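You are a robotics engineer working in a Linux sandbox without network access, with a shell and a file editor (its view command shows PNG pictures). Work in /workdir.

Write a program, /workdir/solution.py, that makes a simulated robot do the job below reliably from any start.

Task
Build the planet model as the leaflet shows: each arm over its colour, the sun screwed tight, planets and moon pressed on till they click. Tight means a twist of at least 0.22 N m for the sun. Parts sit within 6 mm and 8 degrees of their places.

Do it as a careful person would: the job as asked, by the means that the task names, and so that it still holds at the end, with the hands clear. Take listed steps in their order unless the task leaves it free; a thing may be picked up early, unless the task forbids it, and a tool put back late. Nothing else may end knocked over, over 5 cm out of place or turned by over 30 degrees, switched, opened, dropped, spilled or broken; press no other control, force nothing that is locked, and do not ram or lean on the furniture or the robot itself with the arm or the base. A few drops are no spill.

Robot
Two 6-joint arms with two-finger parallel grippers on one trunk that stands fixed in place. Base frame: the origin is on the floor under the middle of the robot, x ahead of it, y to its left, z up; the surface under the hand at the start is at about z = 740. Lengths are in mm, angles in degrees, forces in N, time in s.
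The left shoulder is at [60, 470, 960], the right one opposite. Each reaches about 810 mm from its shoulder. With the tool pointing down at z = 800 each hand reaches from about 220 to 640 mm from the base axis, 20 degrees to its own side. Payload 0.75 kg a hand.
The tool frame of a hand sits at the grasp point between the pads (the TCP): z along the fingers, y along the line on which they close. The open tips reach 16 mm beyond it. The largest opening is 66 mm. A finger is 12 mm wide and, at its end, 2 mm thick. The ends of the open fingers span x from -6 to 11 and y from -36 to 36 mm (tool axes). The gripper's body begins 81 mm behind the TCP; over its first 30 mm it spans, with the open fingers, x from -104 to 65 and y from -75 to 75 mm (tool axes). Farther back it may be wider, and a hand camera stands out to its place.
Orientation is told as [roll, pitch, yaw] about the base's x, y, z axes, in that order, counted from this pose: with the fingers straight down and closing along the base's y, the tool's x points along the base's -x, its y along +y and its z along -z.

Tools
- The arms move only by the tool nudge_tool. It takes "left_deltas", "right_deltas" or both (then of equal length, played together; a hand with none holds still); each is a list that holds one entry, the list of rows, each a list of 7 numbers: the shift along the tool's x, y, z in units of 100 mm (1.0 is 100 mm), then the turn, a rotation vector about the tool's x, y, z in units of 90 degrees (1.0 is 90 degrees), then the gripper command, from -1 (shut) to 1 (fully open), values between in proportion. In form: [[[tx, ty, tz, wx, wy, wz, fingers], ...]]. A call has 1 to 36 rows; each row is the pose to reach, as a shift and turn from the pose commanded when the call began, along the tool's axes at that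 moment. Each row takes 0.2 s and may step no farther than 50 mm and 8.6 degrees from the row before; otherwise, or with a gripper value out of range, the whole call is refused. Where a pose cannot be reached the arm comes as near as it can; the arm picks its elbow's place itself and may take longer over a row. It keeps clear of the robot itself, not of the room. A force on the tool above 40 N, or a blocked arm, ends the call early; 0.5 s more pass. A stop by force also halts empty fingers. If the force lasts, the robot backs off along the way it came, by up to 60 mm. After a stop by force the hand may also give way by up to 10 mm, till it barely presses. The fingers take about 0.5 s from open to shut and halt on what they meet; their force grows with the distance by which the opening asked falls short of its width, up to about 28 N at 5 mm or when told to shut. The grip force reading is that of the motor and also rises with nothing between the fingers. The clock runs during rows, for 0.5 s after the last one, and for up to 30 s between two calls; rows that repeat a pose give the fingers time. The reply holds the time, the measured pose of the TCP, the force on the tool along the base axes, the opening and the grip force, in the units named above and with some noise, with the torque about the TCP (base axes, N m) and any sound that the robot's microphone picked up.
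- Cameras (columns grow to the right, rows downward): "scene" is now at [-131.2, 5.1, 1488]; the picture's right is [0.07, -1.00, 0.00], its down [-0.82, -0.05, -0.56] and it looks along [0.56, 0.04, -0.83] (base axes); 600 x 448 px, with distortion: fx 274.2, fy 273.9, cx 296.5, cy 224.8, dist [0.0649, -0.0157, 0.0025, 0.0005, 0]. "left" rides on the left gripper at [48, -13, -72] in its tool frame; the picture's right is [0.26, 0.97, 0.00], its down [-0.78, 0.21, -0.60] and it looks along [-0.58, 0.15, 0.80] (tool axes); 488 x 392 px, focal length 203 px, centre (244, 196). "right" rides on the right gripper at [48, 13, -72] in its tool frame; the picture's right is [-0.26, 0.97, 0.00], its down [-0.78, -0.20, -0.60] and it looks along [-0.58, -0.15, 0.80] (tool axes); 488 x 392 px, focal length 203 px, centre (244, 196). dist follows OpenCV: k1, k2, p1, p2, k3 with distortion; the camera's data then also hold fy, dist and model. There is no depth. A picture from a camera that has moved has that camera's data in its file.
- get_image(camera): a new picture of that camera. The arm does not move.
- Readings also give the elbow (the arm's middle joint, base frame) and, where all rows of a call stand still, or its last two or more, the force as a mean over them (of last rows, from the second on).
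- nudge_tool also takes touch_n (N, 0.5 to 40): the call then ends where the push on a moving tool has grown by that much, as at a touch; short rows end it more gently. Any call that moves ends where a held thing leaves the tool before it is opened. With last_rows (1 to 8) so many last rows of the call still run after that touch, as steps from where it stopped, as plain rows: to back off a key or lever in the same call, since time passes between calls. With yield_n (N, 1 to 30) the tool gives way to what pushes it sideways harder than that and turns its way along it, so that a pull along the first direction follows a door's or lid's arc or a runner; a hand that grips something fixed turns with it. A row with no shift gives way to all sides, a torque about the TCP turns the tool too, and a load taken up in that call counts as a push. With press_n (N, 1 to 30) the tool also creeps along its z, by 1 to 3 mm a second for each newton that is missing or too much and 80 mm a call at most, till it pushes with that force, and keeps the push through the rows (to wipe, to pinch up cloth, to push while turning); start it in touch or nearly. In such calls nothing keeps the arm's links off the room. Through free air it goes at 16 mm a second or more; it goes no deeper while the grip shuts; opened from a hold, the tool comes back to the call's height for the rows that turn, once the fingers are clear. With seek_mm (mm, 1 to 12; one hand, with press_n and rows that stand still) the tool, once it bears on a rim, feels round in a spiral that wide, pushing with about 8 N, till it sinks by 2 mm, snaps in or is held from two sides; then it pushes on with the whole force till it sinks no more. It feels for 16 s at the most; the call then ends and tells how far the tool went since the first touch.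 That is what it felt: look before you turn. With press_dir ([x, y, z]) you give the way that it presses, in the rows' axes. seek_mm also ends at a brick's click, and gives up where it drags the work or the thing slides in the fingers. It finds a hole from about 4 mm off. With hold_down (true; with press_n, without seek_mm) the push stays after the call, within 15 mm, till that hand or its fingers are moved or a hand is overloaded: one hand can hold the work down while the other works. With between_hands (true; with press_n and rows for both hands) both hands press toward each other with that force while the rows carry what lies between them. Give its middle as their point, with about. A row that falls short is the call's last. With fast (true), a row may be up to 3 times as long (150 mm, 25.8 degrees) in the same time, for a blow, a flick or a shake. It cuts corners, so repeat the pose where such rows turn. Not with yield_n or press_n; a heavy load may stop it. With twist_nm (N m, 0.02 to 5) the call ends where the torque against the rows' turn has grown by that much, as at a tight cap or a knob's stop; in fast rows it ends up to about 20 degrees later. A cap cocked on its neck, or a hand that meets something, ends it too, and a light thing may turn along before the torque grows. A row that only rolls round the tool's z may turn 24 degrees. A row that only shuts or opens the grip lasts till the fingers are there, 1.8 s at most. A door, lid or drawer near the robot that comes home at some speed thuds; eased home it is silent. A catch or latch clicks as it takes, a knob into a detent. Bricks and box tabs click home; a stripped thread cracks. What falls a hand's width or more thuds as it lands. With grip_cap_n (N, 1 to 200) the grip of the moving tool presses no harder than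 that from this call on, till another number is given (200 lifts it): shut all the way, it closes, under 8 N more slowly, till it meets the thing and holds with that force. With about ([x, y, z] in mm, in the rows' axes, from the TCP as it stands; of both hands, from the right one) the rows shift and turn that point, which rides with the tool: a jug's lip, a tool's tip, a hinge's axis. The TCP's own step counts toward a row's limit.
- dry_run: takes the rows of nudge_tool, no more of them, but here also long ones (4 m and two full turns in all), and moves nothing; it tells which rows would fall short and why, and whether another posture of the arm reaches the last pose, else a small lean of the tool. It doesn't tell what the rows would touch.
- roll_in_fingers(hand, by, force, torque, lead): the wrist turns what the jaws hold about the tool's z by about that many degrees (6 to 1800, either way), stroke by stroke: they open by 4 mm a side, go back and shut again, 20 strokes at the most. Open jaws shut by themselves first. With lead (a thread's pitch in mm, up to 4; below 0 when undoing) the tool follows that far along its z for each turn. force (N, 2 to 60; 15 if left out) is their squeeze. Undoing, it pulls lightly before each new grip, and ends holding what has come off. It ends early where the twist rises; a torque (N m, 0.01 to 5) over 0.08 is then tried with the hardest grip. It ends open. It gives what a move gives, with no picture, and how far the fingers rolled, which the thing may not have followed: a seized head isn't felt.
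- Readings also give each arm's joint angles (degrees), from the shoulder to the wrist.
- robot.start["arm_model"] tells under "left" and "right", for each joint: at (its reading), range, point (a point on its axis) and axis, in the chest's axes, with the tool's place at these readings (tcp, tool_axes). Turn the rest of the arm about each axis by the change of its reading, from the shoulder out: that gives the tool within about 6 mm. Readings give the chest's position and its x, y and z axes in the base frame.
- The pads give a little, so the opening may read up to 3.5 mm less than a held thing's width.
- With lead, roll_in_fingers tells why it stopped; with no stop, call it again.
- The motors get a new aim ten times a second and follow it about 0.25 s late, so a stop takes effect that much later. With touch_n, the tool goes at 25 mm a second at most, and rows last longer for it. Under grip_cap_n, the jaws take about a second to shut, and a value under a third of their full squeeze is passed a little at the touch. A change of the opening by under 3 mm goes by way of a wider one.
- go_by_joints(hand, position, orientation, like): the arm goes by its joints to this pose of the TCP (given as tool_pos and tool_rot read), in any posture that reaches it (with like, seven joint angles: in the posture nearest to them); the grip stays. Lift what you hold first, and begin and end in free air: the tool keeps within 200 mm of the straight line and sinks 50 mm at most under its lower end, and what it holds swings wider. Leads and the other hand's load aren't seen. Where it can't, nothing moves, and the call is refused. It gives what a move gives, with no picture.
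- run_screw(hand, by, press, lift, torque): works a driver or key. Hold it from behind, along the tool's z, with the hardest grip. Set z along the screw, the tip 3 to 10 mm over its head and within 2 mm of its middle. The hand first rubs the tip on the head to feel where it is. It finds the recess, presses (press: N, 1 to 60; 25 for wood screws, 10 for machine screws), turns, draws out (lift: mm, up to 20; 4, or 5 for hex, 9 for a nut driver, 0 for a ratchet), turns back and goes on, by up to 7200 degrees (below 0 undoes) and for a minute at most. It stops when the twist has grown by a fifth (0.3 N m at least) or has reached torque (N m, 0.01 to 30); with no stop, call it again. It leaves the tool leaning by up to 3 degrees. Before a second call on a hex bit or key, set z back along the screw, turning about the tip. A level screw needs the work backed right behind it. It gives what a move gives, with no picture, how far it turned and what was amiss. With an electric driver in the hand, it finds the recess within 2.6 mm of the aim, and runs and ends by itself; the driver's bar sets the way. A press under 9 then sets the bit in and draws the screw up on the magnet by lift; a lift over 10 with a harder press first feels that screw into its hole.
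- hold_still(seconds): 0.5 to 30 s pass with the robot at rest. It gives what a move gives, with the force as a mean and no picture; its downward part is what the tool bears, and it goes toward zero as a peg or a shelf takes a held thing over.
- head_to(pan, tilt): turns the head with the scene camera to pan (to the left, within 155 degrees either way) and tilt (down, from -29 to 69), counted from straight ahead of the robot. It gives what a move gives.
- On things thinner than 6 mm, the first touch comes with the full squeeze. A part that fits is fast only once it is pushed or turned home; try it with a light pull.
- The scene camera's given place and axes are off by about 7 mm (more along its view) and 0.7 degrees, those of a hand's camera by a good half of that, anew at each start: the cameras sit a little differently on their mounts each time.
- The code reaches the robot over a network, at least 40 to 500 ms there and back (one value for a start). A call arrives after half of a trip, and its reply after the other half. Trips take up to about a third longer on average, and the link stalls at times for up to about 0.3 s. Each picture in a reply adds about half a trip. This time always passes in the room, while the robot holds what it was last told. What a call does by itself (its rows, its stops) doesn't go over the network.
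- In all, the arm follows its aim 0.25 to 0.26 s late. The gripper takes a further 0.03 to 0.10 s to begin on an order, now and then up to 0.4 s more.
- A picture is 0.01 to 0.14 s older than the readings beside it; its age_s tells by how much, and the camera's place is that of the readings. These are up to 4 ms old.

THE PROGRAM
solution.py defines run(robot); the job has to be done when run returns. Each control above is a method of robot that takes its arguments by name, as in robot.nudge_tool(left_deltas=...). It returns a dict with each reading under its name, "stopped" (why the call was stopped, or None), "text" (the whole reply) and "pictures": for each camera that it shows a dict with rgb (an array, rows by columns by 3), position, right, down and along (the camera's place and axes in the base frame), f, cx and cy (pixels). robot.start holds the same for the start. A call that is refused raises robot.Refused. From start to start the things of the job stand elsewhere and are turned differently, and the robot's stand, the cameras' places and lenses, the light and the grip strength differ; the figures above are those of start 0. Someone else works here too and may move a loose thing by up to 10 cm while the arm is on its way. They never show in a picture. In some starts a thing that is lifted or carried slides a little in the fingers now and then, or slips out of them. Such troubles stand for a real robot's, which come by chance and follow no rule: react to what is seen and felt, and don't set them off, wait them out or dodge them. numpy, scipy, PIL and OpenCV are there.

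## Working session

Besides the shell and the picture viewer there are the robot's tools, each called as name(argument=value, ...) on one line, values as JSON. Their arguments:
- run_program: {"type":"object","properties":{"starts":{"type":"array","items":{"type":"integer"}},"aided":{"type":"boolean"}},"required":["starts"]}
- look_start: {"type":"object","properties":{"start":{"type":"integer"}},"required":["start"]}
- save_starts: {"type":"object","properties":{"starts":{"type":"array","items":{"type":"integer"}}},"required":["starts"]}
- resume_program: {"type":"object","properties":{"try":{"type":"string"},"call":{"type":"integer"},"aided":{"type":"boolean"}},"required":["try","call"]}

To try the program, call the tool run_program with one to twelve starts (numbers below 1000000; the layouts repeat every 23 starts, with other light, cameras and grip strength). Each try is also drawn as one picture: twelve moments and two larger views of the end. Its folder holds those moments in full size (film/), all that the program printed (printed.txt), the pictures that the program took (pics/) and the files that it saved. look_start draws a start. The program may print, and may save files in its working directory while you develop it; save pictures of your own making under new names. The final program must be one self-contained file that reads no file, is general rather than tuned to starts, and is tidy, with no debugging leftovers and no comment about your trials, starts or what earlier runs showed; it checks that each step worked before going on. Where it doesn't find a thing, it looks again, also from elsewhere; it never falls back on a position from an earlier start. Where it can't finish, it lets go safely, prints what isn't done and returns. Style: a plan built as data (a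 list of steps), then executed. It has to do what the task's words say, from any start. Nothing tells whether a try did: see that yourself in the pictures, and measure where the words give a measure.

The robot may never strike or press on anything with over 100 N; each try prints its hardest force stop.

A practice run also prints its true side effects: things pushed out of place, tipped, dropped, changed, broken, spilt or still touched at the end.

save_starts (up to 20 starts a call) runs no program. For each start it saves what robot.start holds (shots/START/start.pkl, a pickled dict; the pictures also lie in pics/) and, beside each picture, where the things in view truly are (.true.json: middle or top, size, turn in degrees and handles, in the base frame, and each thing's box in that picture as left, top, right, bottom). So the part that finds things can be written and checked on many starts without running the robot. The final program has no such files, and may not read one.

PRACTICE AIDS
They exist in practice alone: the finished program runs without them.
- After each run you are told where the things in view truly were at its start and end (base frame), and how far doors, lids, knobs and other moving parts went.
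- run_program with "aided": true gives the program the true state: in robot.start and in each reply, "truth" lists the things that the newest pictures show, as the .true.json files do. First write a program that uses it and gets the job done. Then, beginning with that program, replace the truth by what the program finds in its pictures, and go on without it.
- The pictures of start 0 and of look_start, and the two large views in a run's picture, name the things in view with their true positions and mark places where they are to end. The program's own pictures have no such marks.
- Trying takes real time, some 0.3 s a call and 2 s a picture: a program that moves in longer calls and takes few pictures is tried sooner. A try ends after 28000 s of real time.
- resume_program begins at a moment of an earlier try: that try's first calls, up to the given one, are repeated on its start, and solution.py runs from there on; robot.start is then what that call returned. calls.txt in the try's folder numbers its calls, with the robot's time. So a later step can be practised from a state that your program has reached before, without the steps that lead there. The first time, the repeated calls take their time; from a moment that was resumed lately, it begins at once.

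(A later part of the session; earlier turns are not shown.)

```bash
cd /workdir && wc -l src/*.py && cat build.sh && cat src/10_geometry.py src/20_arm.py
```

```text
  166 src/10_geometry.py
  185 src/20_arm.py
  205 src/30_view.py
   83 src/40_parts.py
  144 src/50_world.py
  318 src/55_sight.py
   90 src/60_holds.py
  244 src/70_shop.py
  413 src/80_build.py
   53 src/90_plan.py
 1901 total
#!/bin/bash
cd /workdir
cat src/[1-9]*.py dev/tr.py dev/log.py "$@" > /tmp/m.py
cat src/[1-9]*.py dev/tr.py dev/log.py "$@" dev/rec.py > solution.py
"""Builds the planet model from its parts, in the order of the leaflet.

Both arms calibrate themselves on the star dial, survey the table and slide the
dial to where they reach it from above.  Every part is then looked at, picked
up, brought to its place, felt home and checked.  Lengths are in mm.
"""
from copy import copy
from dataclasses import dataclass, field, replace
from functools import cached_property
from itertools import islice, product

import cv2
import numpy as np
from scipy.optimize import least_squares
from scipy.spatial import ConvexHull, KDTree
from scipy.spatial.distance import cdist
from scipy.spatial.transform import Rotation

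rad, deg, norm = np.radians, np.degrees, np.linalg.norm
EX, EY, EZ = np.eye(3)


class Trouble(Exception):
    """A step did not go as it should."""


# ----------------------------------------------------------------- geometry

def rot_y(a):
    c, s = np.cos(a), np.sin(a)
    return np.array([[c, 0, s], [0, 1, 0], [-s, 0, c]])


def rot_z(a):
    c, s = np.cos(a), np.sin(a)
    return np.array([[c, -s, 0], [s, c, 0], [0, 0, 1]])


def turn(vector):
    """Rotation matrix of a rotation vector."""
    return cv2.Rodrigues(np.asarray(vector, float))[0]


def turn_vector(matrix):
    return Rotation.from_matrix(matrix).as_rotvec()


def unit(v):
    return v / np.maximum(norm(v, axis=-1, keepdims=True), 1e-9)


def bearing(v):
    return np.arctan2(v[1], v[0])


def wrap(a):
    return (a + np.pi) % (2 * np.pi) - np.pi


def aligning(a, b):
    """The shortest rotation that takes the direction a to b."""
    axis = np.cross(a, b)
    return turn(unit(axis) * np.arctan2(norm(axis), np.dot(a, b)))


class Pose:
    """A rigid placement: position p and rotation R."""

    def __init__(self, p=(0, 0, 0), R=np.eye(3)):
        self.p, self.R = np.array(p, float), R

    def __matmul__(self, other):
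        return Pose(self.p + self.R @ other.p, self.R @ other.R)

    def __call__(self, points):
        return np.asarray(points, float) @ self.R.T + self.p

    def __add__(self, shift):
        return Pose(self.p + shift, self.R)

    def __sub__(self, shift):
        return Pose(self.p - shift, self.R)

    def carry(self, balls):
        """Places balls given as rows of x, y, z and radius."""
        balls = np.array(balls, float)
        return np.c_[self(balls[:, :3]), balls[:, 3]]

    def inverse(self):
        return Pose(-self.R.T @ self.p, self.R.T)

    @property
    def yaw(self):
        return bearing(self.R[:, 0])

    @property
    def tilt(self):
        return np.arccos(np.clip(self.R[2, 2], -1, 1))


FINGERS_DOWN = np.diag([-1., 1, -1])


def leaning(azimuth, lean):
    """Tool rotation with a level closing line; the fingers point toward azimuth by lean."""
    return rot_z(azimuth) @ rot_y(-lean) @ FINGERS_DOWN


# --------------------------------------------------------------- kinematics
# Joints: waist, shoulder, elbow, forearm roll, wrist pitch, tool roll.

SHOULDER = {'left': (60, 470, 960), 'right': (60, -470, 960)}
UPPER_ARM, FOREARM, HAND = np.array([60., 0, 300]), 300., 199.7
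WRIST_REACH, WRIST_LIMIT = 592., 600.
JOINT_LOW, JOINT_HIGH = rad([[-120, -80, 20, -165, 14, -168], [120, 68.5, 165, 165, 121, 168]])
JOINT_SCALE = np.array([550., 550, 420, 200, 200, 130])      # mm of motion for a radian
STIFFNESS = deg([2.7, 4.6, 5.6, .82, 1.8, .18])              # N m for a radian


class Linkage:
    """The kinematics of an arm whose shoulder has the pose base."""

    def __init__(self, base):
        self.base = base

    def chain(self, q):
        """Tool pose, and a point and the axis of every joint."""
        waist = self.base.R @ rot_z(q[0])
        upper = waist @ rot_y(q[1])
        fore = upper @ rot_y(q[2])
        rolled = fore @ rot_z(q[3])
        pitched = rolled @ rot_y(q[4])
        elbow = self.base.p + upper @ UPPER_ARM
        wrist = elbow + fore[:, 2] * FOREARM
        tool = Pose(wrist + pitched[:, 2] * HAND, pitched @ rot_z(q[5]))
        return (tool, [self.base.p] * 2 + [elbow] + [wrist] * 3,
                [waist[:, 2], waist[:, 1], waist[:, 1], fore[:, 2], rolled[:, 1], pitched[:, 2]])

    def forward(self, q):
        return self.chain(q)[0]

    def jacobian(self, q):
        """Metres and radians of the tool for each radian of a joint."""
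        tool, points, axes = self.chain(q)
        return np.vstack([np.cross(axes, tool.p - points).T / 1000, np.transpose(axes)])

    def inverse(self, tool):
        tool = self.base.inverse() @ tool
        w = tool.p - tool.R[:, 2] * HAND
        upper, offset = norm(UPPER_ARM), np.arctan2(UPPER_ARM[0], UPPER_ARM[2])
        bend = np.arccos(np.clip((w @ w - upper ** 2 - FOREARM ** 2) / (2 * upper * FOREARM), -1, 1))
        shoulder = (np.arctan2(norm(w[:2]), w[2]) - offset
                    - np.arctan2(FOREARM * np.sin(bend), upper + FOREARM * np.cos(bend)))
        m = (rot_z(bearing(w)) @ rot_y(shoulder + bend + offset)).T @ tool.R
        return np.array([bearing(w), shoulder, bend + offset, np.arctan2(m[1, 2], m[0, 2]),
                         np.arccos(np.clip(m[2, 2], -1, 1)), np.arctan2(m[2, 1], -m[2, 0])])

    def stretch(self, tool):
        return norm(tool.p - tool.R[:, 2] * HAND - self.base.p)

    def reach(self, tool, limit=WRIST_LIMIT):
        """The joints for a tool pose, or None if it lies outside the arm's range."""
        if self.stretch(tool) > limit:
            return None
        q = self.inverse(tool)
        return q if np.all(q > JOINT_LOW) and np.all(q < JOINT_HIGH) else None


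# ------------------------------------------------------------------ one arm

FULL_OPENING = 66.
EASING = (15, 10.5, 6.8, 3.8, 1.8, .6, 0)       # the heights through which a dip comes down


def read_tool(reply, side):
    turned = Rotation.from_euler('xyz', reply[side + '_tool_rot'], degrees=True).as_matrix()
    return Pose(reply[side + '_tool_pos'], turned @ FINGERS_DOWN)


def read_camera(picture):
    axes = np.array([picture['right'], picture['down'], picture['along']], float).T
    return Pose(picture['position'], Rotation.from_matrix(axes).as_matrix())


class Arm(Linkage):
    """Moves one arm in true joint angles, making up for offsets, sag and friction."""

    SETTLED = rad([.03, .04, .05, .07, .07, .25])

    def __init__(self, robot, side):
        super().__init__(Pose(SHOULDER[side]))
        self.nominal = Linkage(self.base)
        self.robot, self.side, self.reply = robot, side, robot.start
        tool = read_tool(robot.start, side)
        self.given_mount = tool.inverse() @ read_camera(robot.start['pictures'][side])
        self.mount = self.given_mount
        self.offset = np.zeros(6)
        self.command = self.nominal.inverse(tool)
        self.slope = np.zeros(6)            # the joints' change for each mm of the last dip
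        self.opening = FULL_OPENING
        self.lost = False
        self.heard = ''
        self.load = self.held = None        # the part in the fingers and its pose in the tool's frame
        self.woods, self.last_view = [], None

    @property
    def q(self):
        return self.nominal.inverse(read_tool(self.reply, self.side)) + self.offset

    @property
    def tool(self):
        return self.forward(self.q)

    @property
    def width(self):
        return self.reply[self.side + '_gripper_width']

    @property
    def force(self):
        return np.array(self.reply[self.side + '_ft_force'])

    @property
    def twist(self):
        """The torque with which the tool turns things clockwise, seen from above."""
        return self.reply[self.side + '_torque'][2]

    @property
    def balls(self):
        """Hand and forearm as an obstacle to the other arm."""
        tool, points, _ = self.chain(self.q)
        hand = [(0, 0, -5, 10 + self.width / 2), (0, 0, -45, 30 + self.width / 2), (0, 40, -95, 42),
                (0, -40, -95, 42), (-65, 0, -115, 50), (48, 0, -85, 35), (0, 0, -150, 48)]
        return np.vstack([tool.carry(hand), beads(points[2], points[3], 45)])

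    def lead(self, q):
        """How far the joints' commands must lead them when they move down and up their scales."""
        tool, points, _ = self.chain(q)
        lever = norm((.55 * points[3] + .45 * tool.p - self.base.p)[:2]) / 100
        return rad([[-.17, .06 - .37 * lever, -.4, -.15, -.4, -.25], [.12, 1.3 - .16 * lever, .55, .35, .15, .2]])

    def note(self, reply):
        """Takes in a reply; after an early end the commanded pose is no longer known."""
        self.reply = reply
        self.heard += reply['text']
        if reply['stopped'] or 'out of reach' in reply['text']:
            self.lost = True
            self.command = self.bearing_down(0)
            raise Trouble(f'the {self.side} arm stopped early ({reply["stopped"] or "out of reach"})')

    def resume(self):
        """Makes the commanded pose known again, by swaying all joints to and fro in free air."""
        middle, self.lost = self.q, False
        for k in range(1, 5):
            goal = middle + (-1) ** k * rad(4)
            self.follow([goal], hold=1)
            self.command = self.command + (self.q - goal) / k

    def send(self, commands, hold=0, step=46., **options):
        """Plays commanded joint vectors, split into rows of a permitted size."""
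        rows, last = [], self.command
        for command in commands:
            for n in range(1, 200):
                qs = np.linspace(last, command, n + 1)
                poses = [self.nominal.forward(q) for q in qs]
                if all(norm(a.p - b.p) < step and np.trace(a.R.T @ b.R) > 1 + 2 * np.cos(rad(8.4))
                       for a, b in zip(poses, poses[1:])):
                    break
            rows += list(zip(qs[1:], poses[1:]))
            last = command
        rows += [(last, self.nominal.forward(last))] * hold
        fingers = 2 * self.opening / FULL_OPENING - 1
        while rows:
            origin, deltas = self.nominal.forward(self.command).inverse(), []
            while rows and len(deltas) < 36:
                move = origin @ rows[0][1]
                if deltas and np.trace(move.R) < -.9:
                    break
                deltas.append([*map(float, move.p / 100), *map(float, deg(turn_vector(move.R)) / 90),
                               float(fingers)])
                self.command = rows.pop(0)[0]
            self.note(self.robot.nudge_tool(**{self.side + '_deltas': [deltas]}, **options))

    def follow(self, qs, force=None, **options):
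        """Goes through true joint vectors; force is what the tool is to put on its surroundings."""
        at, commands = self.q, []
        command = np.clip(self.command, *(at - self.offset + self.lead(at)))
        for q in qs:
            moves = abs(q - at) > self.SETTLED
            command = np.where(moves, q - self.offset + np.where(q > at, *self.lead(q)[::-1]), command)
            at = np.where(moves, q, at)
            commands.append(command + self.give(q, force))
        self.send(commands, **options)

    def give(self, q, force):
        """How far the joints' commands must lead for the tool to push with a force."""
        return 0 if force is None else self.jacobian(q)[:3].T @ force / STIFFNESS

    def glide(self, goal, pace=12., **options):
        """Goes to a tool pose along a straight line, by pace mm a row."""
        start = self.tool
        spin = turn_vector(goal.R @ start.R.T)
        shares = np.linspace(0, 1, 2 + int(max(norm(goal.p - start.p), 150 * norm(spin)) / pace))[1:]
        self.follow([np.clip(self.inverse(Pose(start.p + (goal.p - start.p) * s, turn(spin * s) @ start.R)),
                             JOINT_LOW - .05, JOINT_HIGH + .02) for s in shares], **options)

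    def dip(self, goal):
        """Comes straight down to a pose from a little above it; returns by how much it missed.

        Every joint runs one way from the start, so that its friction is the same each time.
        """
        q = self.inverse(goal)
        shifts, above = self.jacobian(q)[:3], self.inverse(goal + EZ * EASING[0]) - q
        for joint, angle, others in ((0, rad(.6), [3]), (2, rad(.8) * np.sign(above[2]), [1, 4])):
            above[joint] += angle
            above[others] -= np.linalg.lstsq(shifts[:, others], shifts[:, joint] * angle, rcond=None)[0]
        low = q - self.offset + np.where(above < 0, *self.lead(q)[::-1])
        top = q + above - self.offset + np.where(above < 0, *self.lead(q))
        self.slope = above / EASING[0]
        self.send([top, top] + [low + self.slope * height for height in EASING[1:]], hold=1)
        return self.tool.p - goal.p

    def sink(self, depth, push=0.):
        """Carries the last dip on by some depth, then pushes down harder by some force."""
        steps = [self.command - self.slope * d for d in np.linspace(0, depth, 2 + int(abs(depth) / 1.2))[1:]]
        self.send(steps + [steps[-1] + self.give(self.q, -EZ * push * s) for s in (.5, 1) if push], hold=1)

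    def bearing_down(self, push):
        """The command that leaves the arm where it is, pushing down on what it touches."""
        give, (down, up) = self.give(self.q, -EZ * push), self.lead(self.q)
        return self.q - self.offset + give + (up + down) / 2 + np.tanh(give / rad(.1)) * (up - down) / 2

    def roll_to(self, angle):
        """Turns the last joint alone, keeping whatever push the command holds."""
        turns = np.linspace(0, angle - self.offset[5] - self.command[5], 2 + int(abs(angle - self.q[5]) / rad(18)))
        rows = [[0, 0, 0, 0, 0, float(deg(a) / 90), 2 * self.opening / FULL_OPENING - 1] for a in turns[1:]]
        self.command = self.command + np.eye(6)[5] * turns[-1]
        self.note(self.robot.nudge_tool(**{self.side + '_deltas': [rows + rows[-1:]]}))

    def relax(self):
        """Takes away whatever push the command still holds."""
        self.send([self.bearing_down(0)])

    def grip(self, opening, **options):
        self.opening = float(np.clip(opening, 0, FULL_OPENING))
        self.send([], hold=2, **options)

    def view(self):
        picture = self.robot.get_image(camera=self.side)['pictures'][self.side]
        read = self.nominal.inverse(read_camera(picture) @ self.given_mount.inverse())
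        self.last_view = View(picture, self, read)
        return self.last_view
```

```bash
cd /workdir && cat src/30_view.py src/40_parts.py
```

```text
# ----------------------------------------------------------------- pictures

TABLE = 740.
WOOD = np.array([170., 125, 75])


class View:
    """A picture with its camera; colours are scaled so that the table looks alike in all."""

    def __init__(self, picture, arm=None, read=None):
        self.arm, self.read = arm, read
        self.focal = np.array([picture['f'], picture.get('fy', picture['f'])], float)
        self.centre = np.array([picture['cx'], picture['cy']], float)
        self.dist = picture.get('dist')
        self.pose = read_camera(picture)
        self.width = arm.width if arm else None
        self.locate()
        self.raw = np.asarray(picture['rgb'])
        woods = arm.woods if arm else []
        if len(woods) < 20:
            woods.append(self.wood_colour())
        self.gain = (WOOD / np.median(woods, 0)).astype('f4')

    def colours(self, uv, how=cv2.INTER_LINEAR):
        return sample(self.raw, uv, how) * self.gain

    def riding(self, frame):
        """This view with its camera told in another frame."""
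        view = copy(self)
        view.pose = frame.inverse() @ self.pose
        return view

    def shows(self, points):
        uv = self.project(points)
        u, v = np.moveaxis(np.where(self.inside(uv)[..., None], uv, 0).astype(int), -1, 0)
        return (u > 0) & (self.free[v, u] > 0) & ((points - self.pose.p) @ self.pose.R[:, 2] > 15)

    def locate(self):
        if self.arm:
            self.tool = self.arm.forward(self.read + self.arm.offset)
            self.pose = self.tool @ self.arm.mount

    def project(self, points, pose=None):
        pose = pose or self.pose
        local = (points - pose.p) @ pose.R
        xy = np.clip(local[..., :2] / np.maximum(local[..., 2:], 1), -2, 2)
        if self.dist is not None:
            k1, k2, p1, p2, _ = self.dist
            x, y, r2 = xy[..., :1], xy[..., 1:], np.minimum((xy * xy).sum(-1, keepdims=True), 3)
            xy = xy * (1 + k1 * r2 + k2 * r2 * r2) + np.concatenate(
                [2 * p1 * x * y + p2 * (r2 + 2 * x * x), p1 * (r2 + 2 * y * y) + 2 * p2 * x * y], -1)
        return xy * self.focal + self.centre

    def inside(self, uv, margin=2):
        return np.all((uv >= margin) & (uv < np.array(self.raw.shape[1::-1]) - margin), -1)

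    def wood_colour(self):
        uv = self.project(table_grid(230, 760, -600, 600, 8)).reshape(-1, 2)
        u, v = uv[self.inside(uv)].astype(int).T
        seen = self.raw[v, u].astype(float) + 1
        seen = seen[(seen[:, 0] > 1.35 * seen[:, 2]) & (seen[:, 0] > seen[:, 1]) & (seen[:, 0] > 60)]
        return np.median(seen, 0) if len(seen) > 30 else WOOD

    @cached_property
    def free(self):
        """The pixels that the hand's own fingers do not cover."""
        mask = np.ones(self.raw.shape[:2], 'u1')
        for points in finger_points(FINGER[1], self.width) if self.arm else ():
            local = self.arm.mount.inverse()(points)
            local = local[local[:, 2] > 6]
            outline = cv2.convexHull((local[:, :2] / local[:, 2:] * self.focal + self.centre).astype('i4'))
            cv2.fillConvexPoly(mask, outline, 0)
        return cv2.erode(mask, np.ones((3, 3)), iterations=2)

    def bare_wood(self):
        red, green, blue = np.log(cv2.GaussianBlur(self.raw * self.gain, (0, 0), 1) + 2).transpose(2, 0, 1)
        warm = green - blue
        wood = (warm > .27) & (warm < .95) & (abs(red - green - .6 * warm) < .13) & (green > np.log(35))
        return cv2.morphologyEx(wood.astype('u1'), cv2.MORPH_OPEN, np.ones((5, 5))) > 0


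def table_grid(x0, x1, y0, y1, step, z=TABLE):
    x, y = np.meshgrid(np.arange(x0, x1, step), np.arange(y0, y1, step))
    return np.dstack([x, y, np.full(x.shape, z)])


def sample(image, uv, how=cv2.INTER_LINEAR):
    return cv2.remap(image, uv[..., 0].astype('f4'), uv[..., 1].astype('f4'), how)


# ----------------------------------------------------------------- the dial
# Its frame lies in the middle of its face, with x along the green arrow.

FACE = 20.5
ARROWS = ('green', 'yellow', 'red', 'grey', 'orange', 'blue')
ARROW_COLOURS = np.array([[90., 170, 100], [230, 190, 50], [200, 50, 45],
                          [130, 130, 135], [225, 130, 60], [50, 100, 190]])
FACE_COLOUR = np.array([50., 52, 80])
ARROW_SHAPE = np.array([[81.6, 0, 0], [35.7, 11.25, 0], [45.6, 0, 0], [35.7, -11.25, 0]])


def arrow_edges():
    """Points on the arrows' outlines, with their outward normals and the arrow's number."""
    spans = (np.linspace(.2, .9, 10), np.linspace(.3, .7, 3), np.linspace(.3, .7, 3), np.linspace(.1, .8, 10))
    edges = [(a + (b - a) * s, np.cross(unit(b - a), EZ))
             for a, b, span in zip(ARROW_SHAPE, np.roll(ARROW_SHAPE, -1, 0), spans) for s in span]
    turned = np.concatenate([np.array(edges) @ rot_z(k * np.pi / 3).T for k in range(6)])
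    return turned[:, 0], turned[:, 1], np.repeat(np.arange(6), len(edges))


EDGE_POINTS, EDGE_NORMALS, EDGE_ARROW = arrow_edges()


def spot_dial(view, middle, radius, yaws):
    """Rough pose of the dial near a place, by matching its face; and how well it matches."""
    def opponents(rgb):
        return np.dstack([rgb[..., 0] - rgb[..., 2], rgb[..., 1] - rgb[..., 0]])

    corner, size = np.array(middle[:2]) - radius - 100, 2 * radius + 200
    grid = table_grid(corner[0], corner[0] + size, corner[1], corner[1] + size, 2, TABLE + FACE)
    flat = opponents(view.colours(view.project(grid)))
    best = (-1, None)
    for yaw in yaws:
        face = np.tile(WOOD.astype('f4'), (100, 100, 1))
        cv2.circle(face, (50, 50), 48, FACE_COLOUR.tolist(), -1)
        for k, colour in enumerate(ARROW_COLOURS):
            shape = (ARROW_SHAPE @ rot_z(yaw + k * np.pi / 3).T)[:, :2] / 2 + 50
            cv2.fillPoly(face, [(shape * 8).astype('i4')], colour.tolist(), shift=3)
        _, score, _, at = cv2.minMaxLoc(cv2.matchTemplate(flat, opponents(face), cv2.TM_CCOEFF_NORMED))
        if score > best[0]:
            best = (score, Pose([*(corner + 100 + 2 * np.array(at)), TABLE + FACE], rot_z(yaw)))
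    return best[1], best[0]


def trace_arrows(view, dial, width):
    """Finds the arrows' edges within width pixels of where this dial pose puts them."""
    uv = view.project(dial(EDGE_POINTS))
    along = unit(view.project(dial(EDGE_POINTS + np.cross(EZ, EDGE_NORMALS) * .1)) - uv)
    out = view.project(dial(EDGE_POINTS + EDGE_NORMALS * .1)) - uv
    out = unit(out - along * (out * along).sum(1, keepdims=True))
    steps = np.arange(-width - 1, width + 1.01, .5)
    strip = view.colours(uv[:, None] + out[:, None] * steps[:, None], cv2.INTER_CUBIC)
    contrast = ARROW_COLOURS[EDGE_ARROW] - FACE_COLOUR
    level = np.einsum('ijk,ik->ij', strip, contrast / (contrast ** 2).sum(1, keepdims=True))
    fall = level[:, :-2] - level[:, 2:]
    fall = fall[:, :-2] / 4 + fall[:, 1:-1] / 2 + fall[:, 2:] / 4
    i, row = np.clip(fall.argmax(1), 1, fall.shape[1] - 2), np.arange(len(uv))
    a, b, c = fall[row, i - 1], fall[row, i], fall[row, i + 1]
    shift = steps[i + 2] + .5 * np.clip(.5 * (a - c) / (a - 2 * b + c - 1e-9), -1, 1)
    found = uv + out * shift[:, None]
    beyond = view.colours((found + 3 * out)[:, None])[:, 0]
    good = (b > .08) & (beyond[:, 2] > beyond[:, 0]) & view.inside(uv, 4)
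    return found, out, good


def fit_dial(view, dial, level):
    """Fits the dial to its arrows' edges; returns the pose and how many edge points agree."""
    free = [0, 1, 5] if level else list(range(6))
    for width in (10, 6, 3, 2, 2):
        found, out, good = trace_arrows(view, dial, width)
        if good.sum() < 15:
            return dial, 0

        def moved(x):
            change = np.zeros(6)
            change[free] = x[1:]
            return Pose(dial.p + change[:3], turn(change[3:] / 100) @ dial.R)

        def misfit(x):
            gaps = ((view.project(moved(x)(EDGE_POINTS)) - found) * out).sum(1)[good] + x[0]
            return np.r_[gaps, 3 * x[0], x[1:] * (.1 if width > 6 else .001)]

        fit = least_squares(misfit, np.zeros(len(free) + 1), loss='cauchy', f_scale=width / 6)
        dial = moved(fit.x)
    return dial, int((abs(fit.fun[:good.sum()]) < .6).sum())


def calibrate(arms, sightings, dials):
    """Fits the arms' joint offsets, camera mounts and bases, and the dial's places, to the sightings.

    A sighting is (view, the dial's pose in the camera, which of the dial's places).
    """
    def unpack(x):
        for arm, y in zip(arms, x[:34].reshape(2, 17)):
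            arm.offset = rad(y[:6])
            arm.mount = Pose(arm.given_mount.p + y[6:9], arm.given_mount.R @ turn(rad(y[9:12])))
            arm.base = Pose(arm.nominal.base.p + y[12:15], turn(rad([*y[15:], 0])))
        return [Pose(dial.p + y[:3], rot_z(rad(y[3])) @ dial.R)
                for dial, y in zip(dials, x[34:].reshape(-1, 4))]

    def misfit(x):
        places, gaps = unpack(x), []
        for view, seen, k in sightings:
            view.locate()
            dial = view.pose @ seen
            twist = dial.R @ places[k].R.T
            gaps += [(dial.p - places[k].p) / .4, deg((twist - twist.T)[[2, 0, 1], [1, 2, 0]] / 2) / .15]
        spread = [3, 2, 2, 4, 2, 3, 8, 8, 8, .6, .6, .6, 2, 2, 2, 1, 1] * 2 + [50, 50, .2, 20] * len(dials)
        return np.concatenate(gaps + [x / spread])

    fit = least_squares(misfit, np.zeros(34 + 4 * len(dials)), loss='soft_l1', f_scale=2)
    gaps = misfit(fit.x)[:6 * len(sightings)]
    return unpack(fit.x), gaps.reshape(-1, 6)


# ---------------------------------------------------------------- the parts

def box(x, y, z):
    return np.array([[a, b, c] for a in x for b in y for c in z], float)


def prism(radius, low, high, sides=20, x=0.):
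    a = (np.arange(sides) + .5) * 2 * np.pi / sides
    return np.array([[x + radius * np.cos(t), radius * np.sin(t), z] for t in a for z in (low, high)])


def beads(a, b, radius):
    line = np.linspace(a, b, 2 + int(norm(np.subtract(b, a)) / (1.5 * radius)))
    return np.c_[line, np.full(len(line), radius)]


def bead_ring(radius, z, size, count):
    return np.c_[prism(radius, z, z, count)[::2], np.full(count, size)]


@dataclass(eq=False)
class Part:
    name: str
    kind: str
    paint: str
    solids: list            # convex point sets that show the paint; a number is a ball's radius
    balls: np.ndarray       # balls that stand for it as an obstacle
    radius: float
    foot: float = 0         # height of its origin when it stands upright
    hole: np.ndarray = None     # the upper rim of its bore
    pins: tuple = ()        # (distance from the hub, height) of an arm's pins
    pose: Pose = None
    fitted: bool = False

    def placed_balls(self, pose=None):
        return (pose or self.pose).carry(self.balls)


HUB_HEIGHT, HUB_FLATS, SOCKET, STUD = 12., 21.6, 8., 7.
BOARD, RING_STAND = 6., 15.
FLANGE_TOP, POST_TOP, SUN_SEAT, STUD_TOP = 8., 90.5, 93.5, 103.5      # above the dial's face
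# The boards' half sizes and their pegs as balls; the ring's stand is in the middle of the second.
BOARDS = (((119, 129), [(-85, y, 8, 4.5) for y in range(-100, 101, 40)] + [(72, 100, 8, 4.5)]),
          ((125, 125), [(x, y, 10, 2) for x in (-75, 0, 75) for y in (-75, 0, 75)]))


def rim(radius, z, sides=20):
    return prism(radius, z, z, sides)[::2]


def arm_part(colour, *pins):
    """Origin under the middle of the hub, x along the bar."""
    end = max(x for x, _ in pins) + 6
    cuts = np.linspace(10, end, 2 + int(end / 60))
    solids = [prism(12.5, 0, HUB_HEIGHT, 6)] + [box(x, (-5, 5), (0, 4)) for x in zip(cuts, cuts[1:])]
    balls = [bead_ring(6.5, 6, 6, 6), beads((16, 0, 4), (end - 4, 0, 4), 4)]
    balls += [beads((x, 0, 8), (x, 0, height - 4), 4) for x, height in pins]
    return Part(colour + ' arm', 'arm', colour, solids, np.vstack(balls), HUB_FLATS / 2,
                hole=rim(5.9, HUB_HEIGHT, 6), pins=pins)


def ball_part(name, radius, paint=None, kind='planet', stem=(4.5, SOCKET), ledge=0):
    """Origin in the middle of the ball, with the socket or stem below it."""
    foot = radius + stem[1]
    solids = [radius, prism(stem[0], -foot, 0)] + [prism(ledge, -2, 0)] * bool(ledge)
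    balls = [[0, 0, 0, radius], [0, 0, stem[0] - foot, stem[0]]]
    balls += list(bead_ring(ledge - 3, -1, 3, 16)) * bool(ledge)
    return Part(name, kind, paint or name.split()[0], solids, np.array(balls, float), radius, foot)


def make_parts():
    parts = [arm_part('yellow', (160, 106)), arm_part('orange', (130, 91)), arm_part('red', (106, 90)),
             arm_part('blue', (85, 76), (111, 80)), arm_part('green', (66, 65)), arm_part('grey', (50, 55)),
             ball_part('sun', 25.3, 'gold', 'sun', (7.5, 16)), ball_part('yellow planet', 17, ledge=20),
             ball_part('orange planet', 20), ball_part('red planet', 8.5), ball_part('blue planet', 10.5),
             ball_part('green planet', 10), ball_part('grey planet', 7.5), ball_part('white moon', 6.5),
             Part('brass collar', 'collar', 'brass', [prism(11, 0, 14)], bead_ring(4, 7, 7, 6), 11,
                  hole=rim(6.1, 14)),
             Part('planet ring', 'ring', 'cream', [prism(29, 0, 4, 32)], bead_ring(26, 2, 3, 30), 29,
                  hole=rim(17.4, 4, 32))]
    return {part.name: part for part in parts}
```

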